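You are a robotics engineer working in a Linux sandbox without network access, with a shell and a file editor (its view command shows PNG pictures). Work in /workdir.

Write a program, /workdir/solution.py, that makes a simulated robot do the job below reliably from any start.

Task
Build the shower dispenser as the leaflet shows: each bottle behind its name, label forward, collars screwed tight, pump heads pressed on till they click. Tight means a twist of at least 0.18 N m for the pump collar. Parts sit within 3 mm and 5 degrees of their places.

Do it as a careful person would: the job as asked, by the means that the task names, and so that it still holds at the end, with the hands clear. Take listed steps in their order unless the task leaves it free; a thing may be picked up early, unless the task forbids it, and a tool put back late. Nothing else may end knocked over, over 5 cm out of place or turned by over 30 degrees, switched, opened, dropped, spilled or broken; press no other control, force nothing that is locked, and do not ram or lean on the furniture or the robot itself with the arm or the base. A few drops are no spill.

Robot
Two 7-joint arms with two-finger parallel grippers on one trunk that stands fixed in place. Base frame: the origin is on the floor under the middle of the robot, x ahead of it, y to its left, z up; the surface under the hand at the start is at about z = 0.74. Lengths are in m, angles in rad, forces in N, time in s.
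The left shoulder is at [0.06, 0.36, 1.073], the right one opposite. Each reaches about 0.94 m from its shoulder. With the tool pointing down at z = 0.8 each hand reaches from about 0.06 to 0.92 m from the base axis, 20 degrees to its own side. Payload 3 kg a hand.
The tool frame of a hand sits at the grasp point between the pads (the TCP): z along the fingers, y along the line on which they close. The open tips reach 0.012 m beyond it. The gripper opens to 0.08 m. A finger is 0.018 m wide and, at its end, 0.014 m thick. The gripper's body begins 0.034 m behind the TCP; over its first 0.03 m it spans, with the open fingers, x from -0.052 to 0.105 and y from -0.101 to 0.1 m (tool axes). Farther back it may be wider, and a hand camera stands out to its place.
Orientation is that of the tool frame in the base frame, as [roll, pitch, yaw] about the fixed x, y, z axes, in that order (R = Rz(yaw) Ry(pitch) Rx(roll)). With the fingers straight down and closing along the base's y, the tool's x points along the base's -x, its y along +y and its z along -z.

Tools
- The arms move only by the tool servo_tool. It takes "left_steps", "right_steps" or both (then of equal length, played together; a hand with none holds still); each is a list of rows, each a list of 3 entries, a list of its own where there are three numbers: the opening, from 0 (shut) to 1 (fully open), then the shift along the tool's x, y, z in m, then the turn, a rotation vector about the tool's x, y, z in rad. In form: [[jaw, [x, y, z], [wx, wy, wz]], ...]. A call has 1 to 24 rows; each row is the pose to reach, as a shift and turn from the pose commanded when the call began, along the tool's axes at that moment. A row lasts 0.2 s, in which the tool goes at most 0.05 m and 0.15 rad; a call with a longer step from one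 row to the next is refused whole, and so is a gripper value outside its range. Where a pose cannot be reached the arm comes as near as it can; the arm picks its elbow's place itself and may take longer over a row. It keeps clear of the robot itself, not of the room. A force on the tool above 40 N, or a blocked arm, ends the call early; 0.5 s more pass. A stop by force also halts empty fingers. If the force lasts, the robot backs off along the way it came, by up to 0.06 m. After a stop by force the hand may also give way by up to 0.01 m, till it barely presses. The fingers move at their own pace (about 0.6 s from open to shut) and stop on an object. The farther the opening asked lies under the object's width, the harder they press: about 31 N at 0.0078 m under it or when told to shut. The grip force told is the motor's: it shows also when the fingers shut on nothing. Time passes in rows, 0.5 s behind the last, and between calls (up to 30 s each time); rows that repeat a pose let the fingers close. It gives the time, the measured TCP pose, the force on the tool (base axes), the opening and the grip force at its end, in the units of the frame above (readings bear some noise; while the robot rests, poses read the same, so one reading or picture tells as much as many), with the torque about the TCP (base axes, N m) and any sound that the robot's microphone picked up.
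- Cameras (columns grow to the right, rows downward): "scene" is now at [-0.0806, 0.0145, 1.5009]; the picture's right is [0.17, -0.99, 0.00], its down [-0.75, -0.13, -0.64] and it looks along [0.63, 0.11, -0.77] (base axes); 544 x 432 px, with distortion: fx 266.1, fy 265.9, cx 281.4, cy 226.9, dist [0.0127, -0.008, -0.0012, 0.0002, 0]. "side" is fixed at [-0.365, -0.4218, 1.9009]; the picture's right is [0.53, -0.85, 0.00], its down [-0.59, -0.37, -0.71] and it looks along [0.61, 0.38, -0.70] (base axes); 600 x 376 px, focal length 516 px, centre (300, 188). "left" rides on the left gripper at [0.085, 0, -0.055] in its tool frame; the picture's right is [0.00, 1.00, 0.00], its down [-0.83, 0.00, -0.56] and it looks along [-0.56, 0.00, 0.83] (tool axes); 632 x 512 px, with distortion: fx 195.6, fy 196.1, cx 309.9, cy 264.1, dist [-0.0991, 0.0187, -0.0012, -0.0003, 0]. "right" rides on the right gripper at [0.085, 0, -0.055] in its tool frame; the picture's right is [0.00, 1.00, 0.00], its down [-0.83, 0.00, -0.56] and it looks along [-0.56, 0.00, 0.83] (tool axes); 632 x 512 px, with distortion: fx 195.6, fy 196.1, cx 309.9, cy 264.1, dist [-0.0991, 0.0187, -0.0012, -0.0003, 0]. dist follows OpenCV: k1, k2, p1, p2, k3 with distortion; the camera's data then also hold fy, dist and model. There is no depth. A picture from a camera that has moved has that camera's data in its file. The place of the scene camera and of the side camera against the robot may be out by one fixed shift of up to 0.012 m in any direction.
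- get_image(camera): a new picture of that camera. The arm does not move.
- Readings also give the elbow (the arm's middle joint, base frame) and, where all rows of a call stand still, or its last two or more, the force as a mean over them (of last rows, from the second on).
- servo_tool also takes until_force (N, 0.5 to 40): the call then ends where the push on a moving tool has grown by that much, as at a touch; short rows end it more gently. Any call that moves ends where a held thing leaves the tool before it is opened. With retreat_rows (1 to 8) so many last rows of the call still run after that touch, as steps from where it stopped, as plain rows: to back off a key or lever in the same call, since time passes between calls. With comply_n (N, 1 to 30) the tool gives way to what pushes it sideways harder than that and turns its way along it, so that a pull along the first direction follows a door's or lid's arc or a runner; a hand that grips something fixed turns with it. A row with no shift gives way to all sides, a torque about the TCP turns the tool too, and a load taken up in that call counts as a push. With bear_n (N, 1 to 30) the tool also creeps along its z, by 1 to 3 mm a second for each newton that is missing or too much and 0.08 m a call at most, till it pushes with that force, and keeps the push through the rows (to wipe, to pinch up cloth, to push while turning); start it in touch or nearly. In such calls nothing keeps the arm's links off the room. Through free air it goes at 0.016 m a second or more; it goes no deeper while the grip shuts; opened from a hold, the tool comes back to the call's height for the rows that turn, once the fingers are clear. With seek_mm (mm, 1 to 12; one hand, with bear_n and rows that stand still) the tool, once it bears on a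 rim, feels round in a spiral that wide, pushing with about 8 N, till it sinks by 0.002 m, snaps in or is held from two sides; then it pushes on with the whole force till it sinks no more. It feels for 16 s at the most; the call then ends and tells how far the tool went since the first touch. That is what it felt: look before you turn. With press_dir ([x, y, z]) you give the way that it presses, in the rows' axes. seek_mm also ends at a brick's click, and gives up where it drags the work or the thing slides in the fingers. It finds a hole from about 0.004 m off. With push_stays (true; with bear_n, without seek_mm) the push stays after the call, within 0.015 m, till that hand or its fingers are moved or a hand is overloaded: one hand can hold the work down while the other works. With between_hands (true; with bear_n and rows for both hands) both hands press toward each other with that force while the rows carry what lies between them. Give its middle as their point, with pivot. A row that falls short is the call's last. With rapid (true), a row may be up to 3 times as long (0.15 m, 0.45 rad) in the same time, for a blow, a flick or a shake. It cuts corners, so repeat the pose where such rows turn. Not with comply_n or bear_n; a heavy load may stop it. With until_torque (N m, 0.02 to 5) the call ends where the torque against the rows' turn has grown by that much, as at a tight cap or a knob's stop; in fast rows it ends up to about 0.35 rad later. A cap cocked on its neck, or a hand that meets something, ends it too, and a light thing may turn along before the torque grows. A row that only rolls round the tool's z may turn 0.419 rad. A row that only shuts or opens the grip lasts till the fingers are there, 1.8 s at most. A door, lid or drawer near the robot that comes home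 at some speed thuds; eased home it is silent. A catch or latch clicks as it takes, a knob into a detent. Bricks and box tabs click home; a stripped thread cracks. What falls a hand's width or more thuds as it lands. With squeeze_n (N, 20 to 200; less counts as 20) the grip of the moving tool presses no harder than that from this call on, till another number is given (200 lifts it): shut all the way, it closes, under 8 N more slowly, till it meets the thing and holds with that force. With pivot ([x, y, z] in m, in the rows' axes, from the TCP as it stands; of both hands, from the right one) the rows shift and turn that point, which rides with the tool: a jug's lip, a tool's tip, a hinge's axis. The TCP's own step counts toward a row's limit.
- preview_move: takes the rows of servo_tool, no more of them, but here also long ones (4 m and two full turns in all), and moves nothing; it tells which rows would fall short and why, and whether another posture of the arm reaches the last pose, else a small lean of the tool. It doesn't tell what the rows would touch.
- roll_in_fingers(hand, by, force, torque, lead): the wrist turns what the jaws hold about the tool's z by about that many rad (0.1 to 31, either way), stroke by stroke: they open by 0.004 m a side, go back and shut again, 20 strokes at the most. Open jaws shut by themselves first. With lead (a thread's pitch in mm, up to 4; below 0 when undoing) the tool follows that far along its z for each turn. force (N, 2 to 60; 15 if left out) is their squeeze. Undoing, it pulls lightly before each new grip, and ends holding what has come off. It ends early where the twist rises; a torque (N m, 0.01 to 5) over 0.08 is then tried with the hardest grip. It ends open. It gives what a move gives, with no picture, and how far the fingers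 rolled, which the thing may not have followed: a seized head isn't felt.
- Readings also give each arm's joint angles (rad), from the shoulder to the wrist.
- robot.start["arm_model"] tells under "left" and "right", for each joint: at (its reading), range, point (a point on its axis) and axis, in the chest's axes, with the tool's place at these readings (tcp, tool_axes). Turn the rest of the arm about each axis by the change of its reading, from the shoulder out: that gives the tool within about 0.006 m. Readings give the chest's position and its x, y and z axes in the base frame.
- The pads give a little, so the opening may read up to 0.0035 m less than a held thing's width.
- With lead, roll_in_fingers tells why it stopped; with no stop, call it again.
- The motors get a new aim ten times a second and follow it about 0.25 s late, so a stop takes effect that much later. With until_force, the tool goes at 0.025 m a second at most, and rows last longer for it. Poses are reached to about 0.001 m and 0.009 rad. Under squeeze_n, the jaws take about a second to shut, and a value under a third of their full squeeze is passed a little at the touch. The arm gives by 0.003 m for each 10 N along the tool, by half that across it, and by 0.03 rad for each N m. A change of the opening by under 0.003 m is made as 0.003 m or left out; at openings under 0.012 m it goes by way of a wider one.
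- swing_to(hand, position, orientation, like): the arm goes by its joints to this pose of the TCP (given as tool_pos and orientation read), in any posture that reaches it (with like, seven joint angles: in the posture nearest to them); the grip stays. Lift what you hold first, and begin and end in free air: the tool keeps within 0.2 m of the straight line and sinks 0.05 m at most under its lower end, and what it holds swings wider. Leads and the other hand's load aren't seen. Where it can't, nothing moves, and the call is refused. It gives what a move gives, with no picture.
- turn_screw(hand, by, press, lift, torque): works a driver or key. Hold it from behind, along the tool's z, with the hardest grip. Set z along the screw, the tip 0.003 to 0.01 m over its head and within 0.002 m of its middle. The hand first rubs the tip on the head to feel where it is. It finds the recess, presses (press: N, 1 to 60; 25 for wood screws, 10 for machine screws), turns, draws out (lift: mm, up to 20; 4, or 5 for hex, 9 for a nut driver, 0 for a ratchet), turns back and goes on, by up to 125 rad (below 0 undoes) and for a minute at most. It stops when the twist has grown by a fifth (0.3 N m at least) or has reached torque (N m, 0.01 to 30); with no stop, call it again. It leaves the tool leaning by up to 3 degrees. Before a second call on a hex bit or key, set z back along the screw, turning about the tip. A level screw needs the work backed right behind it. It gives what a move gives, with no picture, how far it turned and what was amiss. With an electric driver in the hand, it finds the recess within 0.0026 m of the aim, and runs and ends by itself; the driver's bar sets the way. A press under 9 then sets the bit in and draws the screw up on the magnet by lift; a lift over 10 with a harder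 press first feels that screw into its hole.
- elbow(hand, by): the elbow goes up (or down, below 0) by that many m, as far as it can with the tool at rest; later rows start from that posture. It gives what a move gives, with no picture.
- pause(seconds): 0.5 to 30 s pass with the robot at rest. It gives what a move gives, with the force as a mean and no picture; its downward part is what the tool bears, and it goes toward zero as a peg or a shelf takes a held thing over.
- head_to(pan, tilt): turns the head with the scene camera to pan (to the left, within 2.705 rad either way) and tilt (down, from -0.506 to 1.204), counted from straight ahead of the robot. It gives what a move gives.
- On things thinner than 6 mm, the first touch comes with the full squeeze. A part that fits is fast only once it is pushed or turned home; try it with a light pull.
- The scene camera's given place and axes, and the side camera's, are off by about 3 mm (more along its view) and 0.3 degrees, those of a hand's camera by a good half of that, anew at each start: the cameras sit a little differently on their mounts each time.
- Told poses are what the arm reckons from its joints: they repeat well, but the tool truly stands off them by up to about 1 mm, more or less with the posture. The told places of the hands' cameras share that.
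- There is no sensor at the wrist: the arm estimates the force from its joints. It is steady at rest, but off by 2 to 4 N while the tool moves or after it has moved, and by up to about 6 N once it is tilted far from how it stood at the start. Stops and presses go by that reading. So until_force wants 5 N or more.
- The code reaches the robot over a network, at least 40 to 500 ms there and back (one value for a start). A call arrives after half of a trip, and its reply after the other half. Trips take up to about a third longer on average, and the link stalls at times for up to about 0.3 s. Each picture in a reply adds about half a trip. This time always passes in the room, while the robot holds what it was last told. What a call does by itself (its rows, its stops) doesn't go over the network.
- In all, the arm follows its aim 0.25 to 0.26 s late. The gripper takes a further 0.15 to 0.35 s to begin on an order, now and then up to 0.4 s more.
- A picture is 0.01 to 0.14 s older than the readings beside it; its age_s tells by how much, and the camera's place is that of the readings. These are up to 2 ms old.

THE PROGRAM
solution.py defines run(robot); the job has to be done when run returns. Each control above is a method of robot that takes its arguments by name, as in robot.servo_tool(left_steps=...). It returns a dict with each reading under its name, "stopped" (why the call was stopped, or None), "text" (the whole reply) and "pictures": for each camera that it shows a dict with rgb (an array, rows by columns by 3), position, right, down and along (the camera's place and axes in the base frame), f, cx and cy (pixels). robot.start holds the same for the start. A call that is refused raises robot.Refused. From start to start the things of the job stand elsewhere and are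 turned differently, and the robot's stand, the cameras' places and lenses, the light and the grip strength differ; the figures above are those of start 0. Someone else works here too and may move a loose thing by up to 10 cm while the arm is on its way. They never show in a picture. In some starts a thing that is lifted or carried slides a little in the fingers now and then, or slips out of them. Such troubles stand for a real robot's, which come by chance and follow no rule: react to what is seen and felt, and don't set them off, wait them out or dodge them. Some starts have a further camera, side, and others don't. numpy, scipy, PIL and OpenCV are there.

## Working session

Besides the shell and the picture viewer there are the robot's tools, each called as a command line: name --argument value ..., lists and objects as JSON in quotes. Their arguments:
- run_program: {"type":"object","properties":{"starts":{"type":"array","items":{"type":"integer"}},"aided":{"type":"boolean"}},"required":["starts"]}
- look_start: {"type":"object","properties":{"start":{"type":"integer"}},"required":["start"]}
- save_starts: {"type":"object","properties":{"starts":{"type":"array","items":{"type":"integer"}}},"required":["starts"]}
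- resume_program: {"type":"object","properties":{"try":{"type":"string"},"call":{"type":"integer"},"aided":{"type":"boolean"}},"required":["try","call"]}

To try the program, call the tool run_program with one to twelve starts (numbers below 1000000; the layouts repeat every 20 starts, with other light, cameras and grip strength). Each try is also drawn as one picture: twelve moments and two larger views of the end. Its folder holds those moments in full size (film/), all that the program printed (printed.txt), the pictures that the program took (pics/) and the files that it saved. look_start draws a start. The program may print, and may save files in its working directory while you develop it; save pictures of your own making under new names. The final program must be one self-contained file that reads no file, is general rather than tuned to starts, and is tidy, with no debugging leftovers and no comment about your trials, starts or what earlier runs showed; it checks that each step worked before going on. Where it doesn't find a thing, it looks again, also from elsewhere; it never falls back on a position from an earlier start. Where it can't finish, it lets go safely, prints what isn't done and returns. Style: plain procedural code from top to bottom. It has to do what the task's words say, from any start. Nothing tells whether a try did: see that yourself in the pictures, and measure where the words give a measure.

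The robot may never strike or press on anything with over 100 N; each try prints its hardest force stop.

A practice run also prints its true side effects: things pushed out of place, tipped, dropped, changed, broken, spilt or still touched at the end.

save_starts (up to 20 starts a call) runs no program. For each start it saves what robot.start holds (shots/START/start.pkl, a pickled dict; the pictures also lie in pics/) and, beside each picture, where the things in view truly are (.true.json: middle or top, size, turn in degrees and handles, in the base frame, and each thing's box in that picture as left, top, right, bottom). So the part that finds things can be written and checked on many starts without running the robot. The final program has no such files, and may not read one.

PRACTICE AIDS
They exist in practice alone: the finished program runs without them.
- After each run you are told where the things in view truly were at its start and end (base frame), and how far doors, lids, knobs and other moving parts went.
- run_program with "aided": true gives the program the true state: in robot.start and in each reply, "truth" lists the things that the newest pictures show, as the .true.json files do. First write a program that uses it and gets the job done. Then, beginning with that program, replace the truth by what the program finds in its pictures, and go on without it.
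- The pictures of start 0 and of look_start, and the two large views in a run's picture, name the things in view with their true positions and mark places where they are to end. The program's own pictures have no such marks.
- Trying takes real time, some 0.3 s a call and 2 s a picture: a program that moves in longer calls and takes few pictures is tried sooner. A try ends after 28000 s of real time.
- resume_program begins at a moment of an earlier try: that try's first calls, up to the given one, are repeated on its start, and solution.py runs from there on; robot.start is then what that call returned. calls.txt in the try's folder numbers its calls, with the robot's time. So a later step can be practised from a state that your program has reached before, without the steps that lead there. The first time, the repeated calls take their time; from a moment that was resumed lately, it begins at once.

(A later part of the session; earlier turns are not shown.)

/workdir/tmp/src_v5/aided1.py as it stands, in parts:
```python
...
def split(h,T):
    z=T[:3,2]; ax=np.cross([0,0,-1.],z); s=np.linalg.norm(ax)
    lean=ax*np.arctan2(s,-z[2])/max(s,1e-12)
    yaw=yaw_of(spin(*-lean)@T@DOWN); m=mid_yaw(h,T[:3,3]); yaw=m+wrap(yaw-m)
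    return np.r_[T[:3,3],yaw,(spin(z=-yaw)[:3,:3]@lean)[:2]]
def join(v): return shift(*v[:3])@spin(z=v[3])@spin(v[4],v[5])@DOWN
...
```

View /workdir/tmp/m.png

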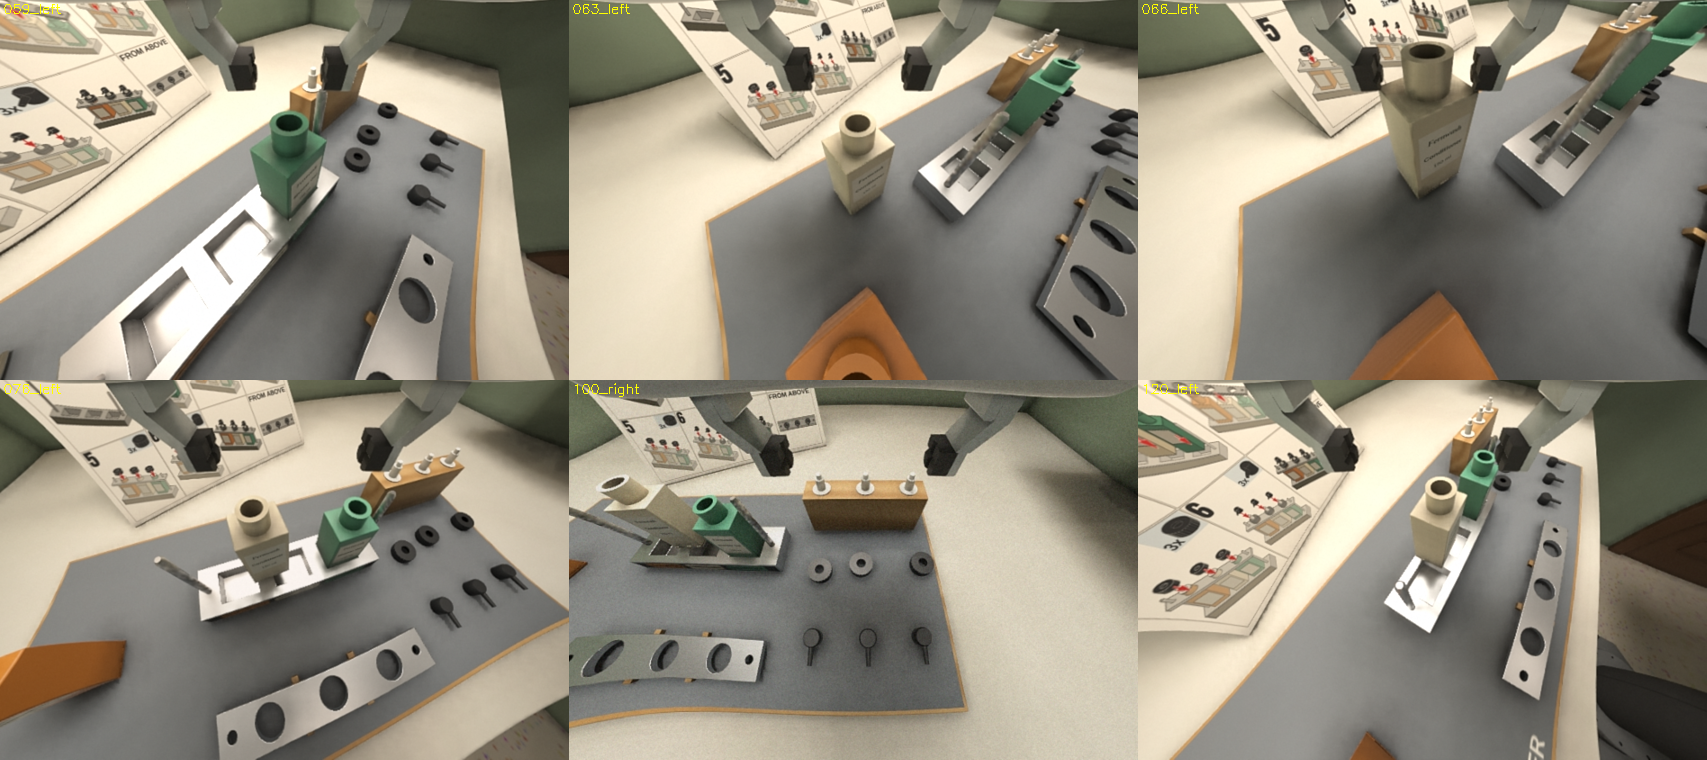

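```bash
cd /workdir && sed -n 68,76p runs/036_start1002/calls.txt | tr '\n' ';'; echo; python3 - <<'EOF'
import glob,re
for d in sorted(glob.glob('runs/0*/log.txt')):
    for l in open(d):
        if '== install' in l: cur=' '.join(l.split('== install ')[1].split()[:2])
        if 'picked' in l: p=l.split()[:2]
        if 'TROUBLE' in l and ('left the' in l):
            q=l.split()[:2]; print(d[5:18],cur,'dt',int(q[0])-int(p[0]),'calls',int(q[1][1:])-int(p[1][1:]),re.findall(r'row \d+',l))
EOF
```

```text
68 169.9 s servo_tool;69 171.4 s pause;70 171.7 s get_image;71 175.1 s servo_tool;72 176.5 s pause;73 176.8 s get_image;74 178.3 s servo_tool;75 181.5 s servo_tool;76 183.5 s servo_tool;
014_start1/lo bottle 1 dt 2 calls 1 ['row 6']
018_start41/l bottle 0 dt 3 calls 2 ['row 3']
018_start42/l bottle 0 dt 3 calls 2 ['row 5']
022_start72/l bottle 0 dt 2 calls 1 ['row 10']
022_start72/l bottle 0 dt 5 calls 2 ['row 9']
023_start90/l bottle 1 dt 1 calls 1 ['row 5']
023_start90/l bottle 1 dt 1 calls 1 ['row 5']
023_start90/l bottle 1 dt 2 calls 1 ['row 8']
023_start91/l bottle 1 dt 2 calls 1 ['row 5']
027_start95/l head 0 dt 1 calls 1 ['row 7']
035_start101/ bar 1 dt 1 calls 1 ['row 5']
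```

```bash
cd /workdir && ls && ls runs | tail -15 && cmp solution.py tmp/solution_clean_036.py && wc -l src/*.py && cat build.sh
```

```text
build.sh
pics
runs
shots
solution.py
src
start0
tmp
035_start265
035_start279
035_start283
035_start308
035_start310
036_start1000
036_start1001
036_start1002
036_start1003
036_start1004
036_start1005
036_start1006
036_start1007
036_start1008
036_start1009
  150 src/a_base.py
  265 src/aided1.py
  136 src/b_shapes.py
  265 src/c_vision.py
  171 src/d_parts.py
  136 src/dev.py
  268 src/e_plan.py
  136 src/f_move.py
  478 src/g_steps.py
  127 src/v0.py
 2132 total
#!/bin/bash
cd /workdir
if [ "$1" = dev ]; then cat src/[a-z]_*.py src/dev.py > solution.py; else cat src/[a-z]_*.py > solution.py; fi
python3 -m py_compile solution.py && wc -l solution.py; rm -rf __pycache__
```

```bash
cd /workdir && cat src/a_base.py src/b_shapes.py src/c_vision.py
```

```text
"""Builds the shower dispenser as its leaflet shows.

Order of work: three bottles into the caddy, the locking bar over their necks, three pumps,
three collars screwed tight, three pump heads pressed on.

Everything is found by laying models of the parts on the edges in the hand cameras' pictures.
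Poses are 4 x 4 matrices in the base frame. The kit frame lies on the board under the middle of
the caddy, with the name plates toward -x. A part's frame lies in the middle of its foot, with
its label or spout toward -x.
"""
from functools import lru_cache
from itertools import islice, product
from types import SimpleNamespace

import cv2
import numpy as np
from numpy.linalg import inv, norm
from scipy.spatial.transform import Rotation

DEG = np.pi / 180
HANDS = ('left', 'right')
SIDE = {'left': 1, 'right': -1}
DOWN = np.diag([-1.0, 1.0, -1.0, 1.0])

# What the program knows at present: the robot, its last reply, the kit, the parts, the hands.
world = SimpleNamespace()


class Trouble(Exception):
    """A step did not go as it should."""


# ---------------------------------------------------------------- poses and solids

def shift(x=0.0, y=0.0, z=0.0):
    T = np.eye(4)
    T[:3, 3] = x, y, z
    return T


def spin(x=0.0, y=0.0, z=0.0):
    T = np.eye(4)
    T[:3, :3] = cv2.Rodrigues(np.array([x, y, z], float))[0]
    return T


def twist(d):
    return shift(*d[:3]) @ spin(*d[3:])


def untwist(T):
    return np.r_[T[:3, 3], Rotation.from_matrix(T[:3, :3]).as_rotvec()]


def apply(T, P):
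    return P @ T[:3, :3].T + T[:3, 3]


def wrap(angle):
    return (angle + np.pi) % (2 * np.pi) - np.pi


def yaw_of(T):
    return np.arctan2(T[1, 0], T[0, 0])


def lean_of(T):
    return np.arccos(np.clip(T[2, 2], -1, 1))


def grid(*axes):
    return np.stack(np.meshgrid(*axes, indexing='ij'), -1).reshape(-1, len(axes))


def span(reach, step):
    return step * np.arange(-round(reach / step), round(reach / step) + 1)


def box(x, y, z0, z1, at=np.eye(4)):
    """A solid is (is it round, pose of its middle, half sizes)."""
    return False, at @ shift(z=(z0 + z1) / 2), np.array([x, y, z1 - z0]) / 2


def rod(diameter, z0, z1, at=np.eye(4)):
    return True, at @ shift(z=(z0 + z1) / 2), np.array([diameter, diameter, z1 - z0]) / 2


def placed(solids, T):
    return [(is_round, T @ middle, half) for is_round, middle, half in solids]


def line_points(a, b, step):
    """Rows of point and tangent along a line."""
    a, b = np.array(a, float), np.array(b, float)
    n = max(1, round(norm(b - a) / step))
    points = a + np.outer((np.arange(n) + 0.5) / n, b - a)
    return np.hstack([points, np.tile((b - a) / norm(b - a), (n, 1))])


def carried(T, edges):
    return np.hstack([apply(T, edges[:, :3]), edges[:, 3:] @ T[:3, :3].T])


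def rims(solid, step):
    """Points and tangents on the sharp edges of a solid; a flat one has a single rim."""
    is_round, T, (a, b, c) = solid
    levels = (c, -c) if c else (0,)
    if is_round:
        t = np.linspace(0, 2 * np.pi, max(10, int(2 * np.pi * a / step)), endpoint=False)
        lines = [np.c_[a * np.cos(t), a * np.sin(t), 0 * t + z, -np.sin(t), np.cos(t), 0 * t] for z in levels]
    else:
        corners = [(a, b), (-a, b), (-a, -b), (a, -b)]
        lines = [line_points((*corners[i - 1], z), (*corners[i], z), step) for i in range(4) for z in levels]
        lines += [line_points((x, y, -c), (x, y, c), step) for x, y in corners if c]
    return carried(T, np.vstack(lines))


def flanks(solid, eye, step):
    """Points and tangents on the two lines that bound a rod as seen from eye."""
    _, T, (radius, _, c) = solid
    x, y, _ = (eye - T[:3, 3]) @ T[:3, :3]
    aside = np.arccos(min(1, radius / max(np.hypot(x, y), 1e-9)))
    feet = [(radius * np.cos(t), radius * np.sin(t)) for t in np.arctan2(y, x) + np.array([aside, -aside])]
    return carried(T, np.vstack([line_points((*foot, -c), (*foot, c), step) for foot in feet]))


def hidden(P, eye, solids, grow):
    """Which points have one of the solids between them and the eye."""
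    out = np.zeros(len(P), bool)
    for is_round, T, half in solids:
        half = half + grow
        p = (P - T[:3, 3]) @ T[:3, :3]
        d = (eye - T[:3, 3]) @ T[:3, :3] - p + 1e-12
        t0, t1 = (-half - p) / d, (half - p) / d
        enter, leave = np.minimum(t0, t1).max(1), np.maximum(t0, t1).min(1)
        if is_round:
            a, b = (d[:, :2] ** 2).sum(1), (p[:, :2] * d[:, :2]).sum(1)
            root = np.sqrt(np.maximum(b * b - a * ((p[:, :2] ** 2).sum(1) - half[0] ** 2), 0))
            enter, leave = np.maximum(enter, (-b - root) / a), np.minimum(leave, (-b + root) / a)
        out |= np.maximum(enter, 0) < np.minimum(leave, 1)
    return out


def ring(diameter, z, at=np.eye(4)):
    return rod(diameter, z, z, at)


def model(step, sharp=(), blunt=(), marks=()):
    """A shape made of solids with sharp rims, solids without, and flat marks on them."""
    return dict(step=step, solids=[*sharp, *blunt], edges=np.vstack([rims(s, step) for s in (*sharp, *marks)]))


# ---------------------------------------------------------------- the kit and the hand

SLOTS = (-0.068, 0.0, 0.068)
POSTS = (-0.105, 0.105)
RACK = box(0.036, 0.1696, 0, 0.0798, shift(0.06, -0.24))
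FIXTURES = [RACK] + [box(0.05, 0.007, 0, 0.008, shift(-0.14, y)) for y in (-0.034, 0.034)]
LEAFLET = box(0.4, 1.2, 0, 0.3, shift(0.42))
BOARD = model(0.006, [box(0.319, 0.699, -0.012, 0, shift(-0.03))] + FIXTURES,
              marks=[box(0.3126, 0.6926, 0, 0, shift(-0.03))])
CADDY = model(0.006, [box(0.062, 0.236, 0, 0.0297)] + [rod(0.0078, 0.0297, 0.13, shift(0, y)) for y in POSTS],
              marks=[box(0.0395, 0.0476, 0.0297, 0.0297, shift(0, y)) for y in SLOTS])
SPOUT = shift(z=0.0137) @ spin(y=-90 * DEG)
SHAPES = {
    'bottle': model(0.003, [box(0.0374, 0.0454, 0, 0.0948), rod(0.0259, 0.0948, 0.1162)],
                    marks=[ring(0.0175, 0.1162)]),
    'bar': model(0.004, [box(0.0397, 0.2355, 0, 0.008)],
                 marks=[ring(0.0289, 0.008, shift(0, y)) for y in SLOTS]
                 + [ring(0.0092, 0.008, shift(0, y)) for y in POSTS]),
    'pump': model(0.002, [rod(0.0117, 0.078, 0.0961)],
                  [rod(0.0047, 0, 0.05), rod(0.0152, 0.055, 0.0765), rod(0.0251, 0.0765, 0.078),
                   rod(0.0068, 0.0961, 0.1031)], [ring(0.0251, 0.078), ring(0.0052, 0.1041)]),
    'collar': model(0.002, [], [rod(0.034, 0.0008, 0.0138)],
                    [ring(0.0332, 0.0003), ring(0.0334, 0.0143), ring(0.0129, 0.0143)]),
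    'head': model(0.002, [], [rod(0.0203, 0, 0.0168), rod(0.0052, 0.009, 0.0276, SPOUT)],
                  [ring(0.0202, 0), ring(0.0179, 0.0181),
                   ring(0.0052, 0.0103, SPOUT), ring(0.0052, 0.0276, SPOUT)]),
}
LABEL = rims(box(0.0474, 0.0381, 0.0189, 0.0189, shift(z=0.057) @ spin(y=-90 * DEG)), 0.003)
LABELLED = dict(SHAPES['bottle'], edges=np.vstack([SHAPES['bottle']['edges'], LABEL]))


def shape_of(thing):
    """A part's model; a bottle's has the label once it is known on which face that is."""
    return LABELLED if thing.label_weight >= 0.5 else SHAPES[thing.kind]


def grip(tip, width, ways, spare=0.024, ahead=0.0, across=0.0):
    """A way to hold a part: the height of the finger tips over its foot, its width there, the turns of the
    hand about it in degrees, how much wider the jaws open, and how far off its axis they take it."""
    return SimpleNamespace(spot=(ahead, across, tip), width=width, ways=ways, spare=spare)


ANY = range(0, 360, 5)
PAST_SPOUT = [way + turn for way in (0, 180) for turn in (0, -10, 10, -20, 20, -28, 28)]

# The first grip of a kind is the best; the others serve where room is short, the bar's last one by two holes.
GRIPS = {
    'bottle': [grip(0.097, 0.026, ANY)],
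    'bar': [grip(tip, 0.04, [90, 270]) for tip in (-0.005, 0.0015)]
           + [grip(0.002, 0.0454, [0, 180], 0.009, across=0.034)],
    'pump': [grip(0.08, 0.012, ANY)],
    'collar': [grip(0.002, 0.034, ANY, 0.016), grip(0.004, 0.034, ANY, 0.016, ahead=-0.006)],
    'head': [grip(0.002, 0.0204, ways, 0.016) for ways in ([0, 180], PAST_SPOUT)]
            + [grip(0.005, 0.0204, PAST_SPOUT, 0.016, ahead=-0.005)],
}
# A bottle that has fallen over may also be taken by its body.
BODY_GRIPS = [grip(tip, width, ways) for tip in (0.07, 0.04, 0.012)
              for width, ways in ((0.0454, [0, 180]), (0.0374, [90, 270]))]

# alike: turns after which the part looks the same
# seat: height of its foot in the dispenser, over the board
# above: how far over its seat it is lined up
# slack: how far over its seat it may be let go
KINDS = {
    'bottle': SimpleNamespace(alike=[0], seat=0.007, above=0.03, slack=0.004),
    'bar': SimpleNamespace(alike=[0, 180], seat=0.102, above=0.035, slack=0.005),
    'pump': SimpleNamespace(alike=ANY, seat=0.047, above=0.084, slack=0.005),
    'collar': SimpleNamespace(alike=ANY, seat=0.12, above=0.036, slack=0.02),
    'head': SimpleNamespace(alike=[0], seat=0.143, above=0.015, slack=0.0065),
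}
SCREWED_SEAT = 0.114
PITCH = 0.003

# Where parts are kept in the kit.
STORES = {'bar': [shift(-0.14, 0, 0.008)], 'pump': [shift(0.06, y, 0.004) for y in (-0.18, -0.24, -0.3)]}


def toppled(kind, turn, lean):
    """A part turned about its axis and tipped over by so many degrees, resting on the ground."""
    points = np.vstack([rims(solid, 0.001)[:, :3] for solid in SHAPES[kind]['solids']])
    T = spin(y=lean * DEG) @ spin(z=turn * DEG)
    x, y, _ = apply(T, np.array([0, 0, 0.055]))
    return shift(-x, -y, -apply(T, points)[:, 2].min()) @ T


# How parts can rest on the ground, the likeliest first: standing, lying, leaning on something.
RESTS = {
    'bottle': [[np.eye(4)], [toppled('bottle', turn, 90) for turn in (0, 90)],
               [toppled('bottle', turn, lean) for turn in (0, 90) for lean in range(12, 85, 11)]],
    'bar': [[np.eye(4)], [shift(z=0.008)]],
    'pump': [[toppled('pump', 0, lean) for lean in (82.5, 109)],
             [toppled('pump', 0, lean) for lean in range(10, 75, 9)]],
    'collar': [[np.eye(4)]],
    'head': [[np.eye(4)]],
}

# The outline of one black finger pad as the hand's camera sees it, from the pad's gripping face.
PAD = np.vstack([line_points(a, b, 0.0005) for a, b in (
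    ((-0.009, 0.002, -0.0054), (-0.009, 0.0065, -0.0054)),
    ((0.009, 0.002, 0.0092), (0.009, 0.007, 0.0092)),
    ((-0.007, 0.008, -0.006), (0.006, 0.008, -0.006)),
    ((0.0089, 0.0094, -0.004), (0.0089, 0.0093, 0.007)))])


def pad_edges(opening):
    edges = carried(shift(y=opening / 2), PAD)
    return np.vstack([edges, edges * [1, -1, 1, 1, -1, 1]])


def hand_solids(opening):
    """What of the hand can stand in its own camera's way."""
    tips = [box(0.019, 0.015, -0.0065, 0.0095, shift(y=s * (opening / 2 + 0.007))) for s in (1, -1)]
    roots = [box(0.022, 0.024, -0.04, -0.003, shift(y=s * (opening / 2 + 0.019))) for s in (1, -1)]
    return tips + roots + [box(0.05, 0.22, -0.1, -0.029)]


def shell(x0, x1, y0, y1, z0, z1, step):
    """Points on the sides and the leading face of a block in the tool frame."""
    P = grid(*[np.linspace(a, b, int((b - a) / step) + 2) for a, b in ((x0, x1), (y0, y1), (z0, z1))])
    return P[np.isin(P[:, 0], (x0, x1)) | np.isin(P[:, 1], (y0, y1)) | (P[:, 2] == z1)]


PALM = np.vstack([shell(-0.024, 0.024, -0.104, 0.104, -0.1, -0.034, 0.01),
                  shell(-0.033, 0.033, -0.035, 0.035, -0.115, -0.08, 0.012),
                  shell(-0.045, 0.045, -0.045, 0.045, -0.2, -0.115, 0.02),
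                  shell(-0.053, -0.03, -0.017, 0.017, -0.086, -0.044, 0.012),
                  shell(0.06, 0.113, -0.015, 0.015, -0.087, -0.05, 0.01)])
FINGER = np.vstack([grid(np.linspace(-0.009, 0.009, 5), np.linspace(0, 0.014 + 0.26 * (0.012 - z), 4), [z])
                    for z in np.linspace(0.012, -0.034, 10)])


def hand_points(opening):
    finger = FINGER + [0, opening / 2, 0]
    return np.vstack([PALM, finger, finger * [1, -1, 1]])


# ---------------------------------------------------------------- edges in pictures

COARSE = ((8, (4, 3, 2)), (5, (2, 1.5, 1)), (3, (1, 0.7, 0.6)), (2, (0.6, 0.6)))
FINE = COARSE[1:]


def camera_pose(picture):
    T = shift(*picture['position'])
    axes = np.array([picture['right'], picture['down'], picture['along']]).T
    T[:3, :3] = Rotation.from_matrix(axes).as_matrix()
    return T


def make_view(picture, hand, tool, opening):
    """A picture with its camera, and a field of its edges' directions as doubled angles."""
    smooth = cv2.GaussianBlur(np.asarray(picture['rgb'], np.float32), (0, 0), 0.7)
    gx, gy = (cv2.Sobel(smooth, -1, dx, 1 - dx, scale=1 / 8) for dx in (1, 0))
    xx, yy, xy = (gx * gx).sum(2), (gy * gy).sum(2), (gx * gy).sum(2)
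    field = np.dstack([yy - xx, -2 * xy]) / (xx + yy + faint(smooth.mean(2)) ** 2)[..., None]
    view = dict(hand=hand, tool=tool, opening=opening, smooth=smooth, dist=[float(k) for k in picture['dist']],
                focal=np.float32([picture['f'], picture['fy']]), centre=np.float32([picture['cx'], picture['cy']]))
    for solid in hand_solids(opening):
        corners = pixels(view, apply(inv(world.mount[hand]), rims(solid, 0.005)[:, :3]))
        cv2.fillConvexPoly(field, cv2.convexHull(np.clip(corners, -2000, 2000).astype(np.int32)), (0, 0))
    view['field'] = cv2.GaussianBlur(field, (0, 0), 1.0)
    return view


def faint(brightness):
    """The slope at which an edge counts half."""
    return 0.05 * brightness + 1.2


def camera_of(view):
    return view['tool'] @ world.mount[view['hand']]


def pixels(view, C):
    """Pixel positions of points given in the camera's axes."""
    k1, k2, p1, p2, k3 = view['dist']
    z = np.maximum(C[..., 2], 1e-3)
    x, y = np.clip(C[..., 0] / z, -4, 4), np.clip(C[..., 1] / z, -4, 4)
    r = x * x + y * y
    g = 1 + r * (k1 + r * (k2 + r * k3))
    return np.stack([x * g + 2 * p1 * x * y + p2 * (r + 2 * x * x),
                     y * g + 2 * p2 * x * y + p1 * (r + 2 * y * y)], -1) * view['focal'] + view['centre']


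def sample(image, uv):
    return cv2.remap(image, uv.astype(np.float32), None, cv2.INTER_LINEAR)


def colours(view, P):
    return sample(view['smooth'], pixels(view, apply(inv(camera_of(view)), P))[None])[0]


def in_sight(P, view, blockers):
    """Which points the picture shows, past the hand itself and the given solids."""
    camera = camera_of(view)
    C = apply(inv(camera), P)
    uv = pixels(view, C)
    inside = (C[:, 2] > 0.02) & (uv > 8).all(1) & (uv < np.array(view['smooth'].shape[1::-1]) - 9).all(1)
    fingers = placed(hand_solids(view['opening']), view['tool'])
    return inside & ~hidden(P, camera[:3, 3], blockers + fingers, 0.0004)


def outline(shape, pose, eye):
    """The edges that a shape turns toward the eye."""
    eye = apply(inv(pose), eye)
    edges = np.vstack([shape['edges']] + [flanks(s, eye, shape['step']) for s in shape['solids'] if s[0]])
    return carried(pose, edges[~hidden(edges[:, :3], eye, shape['solids'], -0.0002)])


def shown_edges(shape, pose, view, blockers):
    edges = outline(shape, pose, camera_of(view)[:3, 3])
    return edges[in_sight(edges[:, :3], view, blockers)]


def matches(view, edges, reach):
    """For each model point: how a shift of it moves it across its edge (px per m), and the
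    offsets (px) and strengths of the picture's edges on that cross line."""
    camera = camera_of(view)
    C = apply(inv(camera), edges[:, :3])
    uv = pixels(view, C)
    J = np.stack([pixels(view, C + 1e-5 * axis) - uv for axis in camera[:3, :3]], -1) / 1e-5
    along = np.einsum('nij,nj->ni', J, edges[:, 3:])
    along /= norm(along, axis=1, keepdims=True) + 1e-9
    across = along[:, ::-1] * [1, -1]
    s = np.arange(-reach - 1.0, reach + 1.1, 0.5)
    line = uv[:, None] + across[:, None] * s[:, None]
    profile = sum(sample(view['smooth'], line + k * along[:, None]) for k in (-1, 0, 1)) / 3
    slope = norm(profile[:, 2:] - profile[:, :-2], axis=2)
    a, b, c = slope[:, :-2], slope[:, 1:-1], slope[:, 2:]
    peak = (b > a) & (b >= c)
    # Overexposed white spreads a little beyond its true edge.
    glare = 0.35 * np.diff(1.0 * (profile[:, [0, -1]].mean(2) > 251))
    offset = peak * (s[2:-2] + glare + 0.25 * (a - c) / np.minimum(a - 2 * b + c, -1e-6))
    strength = peak * b ** 2 / (b ** 2 + faint(profile[:, 2:-2].mean(2)) ** 2)
    return np.einsum('ni,nij->nj', across, J), offset, strength


def levers(frame, edges, rate):
    """How the points' offsets change with a small shift and turn in the axes of frame."""
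    rate = rate @ frame[:3, :3]
    return np.hstack([rate, np.cross(apply(inv(frame), edges[:, :3]), rate)])


def settle(rows, sigma, gone, spreads):
    """The robust least squares step that lays model points on picture edges, held back by a
    prior of width sigma, and how well each point then lies on an edge."""
    J, offset, strength = (np.vstack(part) for part in zip(*rows))
    stiffness = 1 / np.square(sigma)
    step = np.zeros(len(sigma))
    for spread in spreads:
        weight = strength * np.exp(-0.5 * ((offset - (J @ step)[:, None]) / spread) ** 2)
        total = weight.sum(1)
        A = J * (total / (total + 0.15))[:, None]
        target = (weight * offset).sum(1) / (total + 1e-9)
        step = np.linalg.solve(A.T @ J + np.diag(stiffness), A.T @ target - stiffness * gone)
    return step, weight.max(1)


def fit(shape, pose, views, blockers, frame, sigma, schedule=FINE):
    """Moves pose, within sigma in the axes of frame, till the shape lies on the pictures' edges.
    Gives the pose, the share of the shown edges that the pictures bear out, and how much of the
    shape they show, 1 being about one whole view."""
    gone = np.zeros(6)
    for reach, spreads in schedule:
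        rows = []
        for view in views:
            edges = shown_edges(shape, pose, view, blockers)
            if len(edges):
                rate, offset, strength = matches(view, edges, reach)
                rows.append((levers(frame, edges, rate), offset, strength))
        if not rows:
            return pose, 0.0, 0.0
        step, support = settle(rows, sigma, gone, spreads)
        pose = frame @ twist(step) @ inv(frame) @ pose
        frame = frame @ twist(step)
        gone += step
    return pose, support.mean(), len(support) / len(outline(shape, pose, camera_of(view)[:3, 3]))


def sweep(shape, pose, shifts, view):
    """How well the shape's edges lie along the picture's at each shift from pose."""
    camera = camera_of(view)
    edges = outline(shape, pose, camera[:3, 3])
    edges = carried(inv(camera), edges[::1 + len(edges) // 90])
    along = pixels(view, edges[:, :3] + 1e-4 * edges[:, 3:]) - pixels(view, edges[:, :3])
    angle = 2 * np.arctan2(along[:, 1], along[:, 0])
    C = np.float32(edges[:, None, :3]) + np.float32(shifts @ camera[:3, :3])
    field = sample(view['field'], pixels(view, C))
    return (np.cos(angle) @ field[..., 0] + np.sin(angle) @ field[..., 1]) / len(edges)


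def search(shape, turns, spots, views, count, apart, cell=0.07):
    """The best poses among all turns at all spots, no two nearer than apart."""
    cells = np.unique((spots - spots.min(0)) // cell, axis=0, return_inverse=True)[1].ravel()
    scores = np.zeros((len(turns), len(spots)))
    for index in range(cells.max() + 1):
        members = cells == index
        middle = spots[members].mean(0)
        for i, turn in enumerate(turns):
            scores[i, members] = sum(sweep(shape, shift(*middle) @ turn, spots[members] - middle, view)
                                     for view in views)
    best, poses = scores.max(0), []
    while len(poses) < count and best.max() > 0:
        j = best.argmax()
        poses.append(shift(*spots[j]) @ turns[scores[:, j].argmax()])
        best[norm(spots - spots[j], axis=1) <= apart] = 0
    return poses


# ---------------------------------------------------------------- the kit and the cameras

def of_kind(kind):
    return [t for t in world.things if t.kind == kind]


def solids_of(things):
    return [s for t in things if t.pose is not None for s in placed(SHAPES[t.kind]['solids'], t.pose)]


def blockers_for(thing):
    return (placed(FIXTURES, world.kit) + placed(CADDY['solids'], world.caddy)
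            + solids_of(t for t in world.things if t is not thing))


def kit_model(caddy=np.eye(4)):
    """The board with the caddy at the given pose on it."""
    return dict(BOARD, solids=BOARD['solids'] + placed(CADDY['solids'], caddy),
                edges=np.vstack([BOARD['edges'], carried(caddy, CADDY['edges'])]))


def find_kit(views):
    """The kit's pose on the table, or None."""
    turns = [spin(z=yaw) for yaw in span(30 * DEG, 3 * DEG)]
    spots = grid(np.arange(0.4, 0.92, 0.008), span(0.36, 0.008), [0.752])
    fits = [fit(kit_model(), pose, views, [], pose, [0.02, 0.02, 0.005, 1e-5, 1e-5, 0.05], COARSE)
            for pose in search(kit_model(), turns, spots, views, 4, 0.012, 0.2)]
    pose, support, _ = max(fits, key=lambda f: f[1], default=(None, 0, 0))
    return pose if support > 0.3 else None


def calibrate(hand, views, kit_sigma):
    """Finds how the camera really sits on the hand, from its own pads and from the kit.
    Gives the kit's pose as this arm reckons it."""
    sigma = np.r_[0.002, 0.002, 0.004, 0.004, 0.004, 0.004, [kit_sigma] * 3, 1e-5, 1e-5, 5 * kit_sigma]
    kit, gone = world.kit, np.zeros(12)
    for reach, spreads in ((10, (6, 5, 4)),) + COARSE + COARSE[-1:]:
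        rows = []
        for view in views:
            kit_edges = shown_edges(kit_model(), kit, view, [])
            pads = carried(view['tool'], pad_edges(view['opening']))
            for edges, on_kit in ((kit_edges, 1), (pads, 0)):
                rate, offset, strength = matches(view, edges, reach)
                J = np.hstack([-levers(camera_of(view), edges, rate), on_kit * levers(kit, edges, rate)])
                rows.append((J, offset, strength))
        step, support = settle(rows, sigma, gone, spreads)
        world.mount[hand] = world.mount[hand] @ twist(step[:6])
        kit = kit @ twist(step[6:])
        gone += step
    if support.mean() < 0.35:
        raise Trouble('the kit does not look as it should')
    return kit


def align(view):
    """Takes the arm's small error of place out of a view, by the kit that it shows."""
    kit, _, _ = fit(kit_model(inv(world.kit) @ world.caddy), world.kit, [view], solids_of(world.things),
                    view['tool'], [0.0005] * 3 + [0.0015] * 3, COARSE[2:])
    correction = world.kit @ inv(kit)
    view['tool'] = correction @ view['tool']
    return correction


def follow_caddy(view):
    """Measures the caddy, which stands loose on the board, and moves along what sits in it.
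    Gives that move, or None if the picture shows its place without it."""
    inside = [t for t in world.things if t.slot is not None]
    shape = dict(CADDY, solids=CADDY['solids'] + placed(solids_of(inside), inv(world.caddy)))
    blockers = placed(FIXTURES, world.kit) + solids_of(t for t in world.things if t.slot is None)

    def in_view(at):
        return len(shown_edges(shape, at, view, blockers)) >= 60

    if not in_view(world.caddy):
        return np.eye(4)
    pose, support, _ = fit(shape, world.caddy, [view], blockers, world.caddy, [0.0004] * 2 + [1e-5] * 3 + [0.005])
    if support < 0.35:
        turns = [spin(z=yaw_of(world.caddy) + yaw) for yaw in span(45 * DEG, 3 * DEG)]
        spots = apply(world.caddy, grid(span(0.12, 0.003), span(0.12, 0.003), [0]))
        fits = [fit(shape, guess, [view], blockers, guess, [0.004] * 2 + [1e-5] * 3 + [0.05], COARSE)
                for guess in [pose] + search(shape, turns, spots, [view], 5, 0.01)]
        elsewhere, share, _ = max(fits, key=lambda f: f[1] * in_view(f[0]))
        if share > 0.45 and in_view(elsewhere):
            pose = elsewhere
        elif support < 0.24:
            return None
    change, world.caddy = pose @ inv(world.caddy), pose
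    for thing in inside:
        thing.pose = change @ thing.pose
    return change
```

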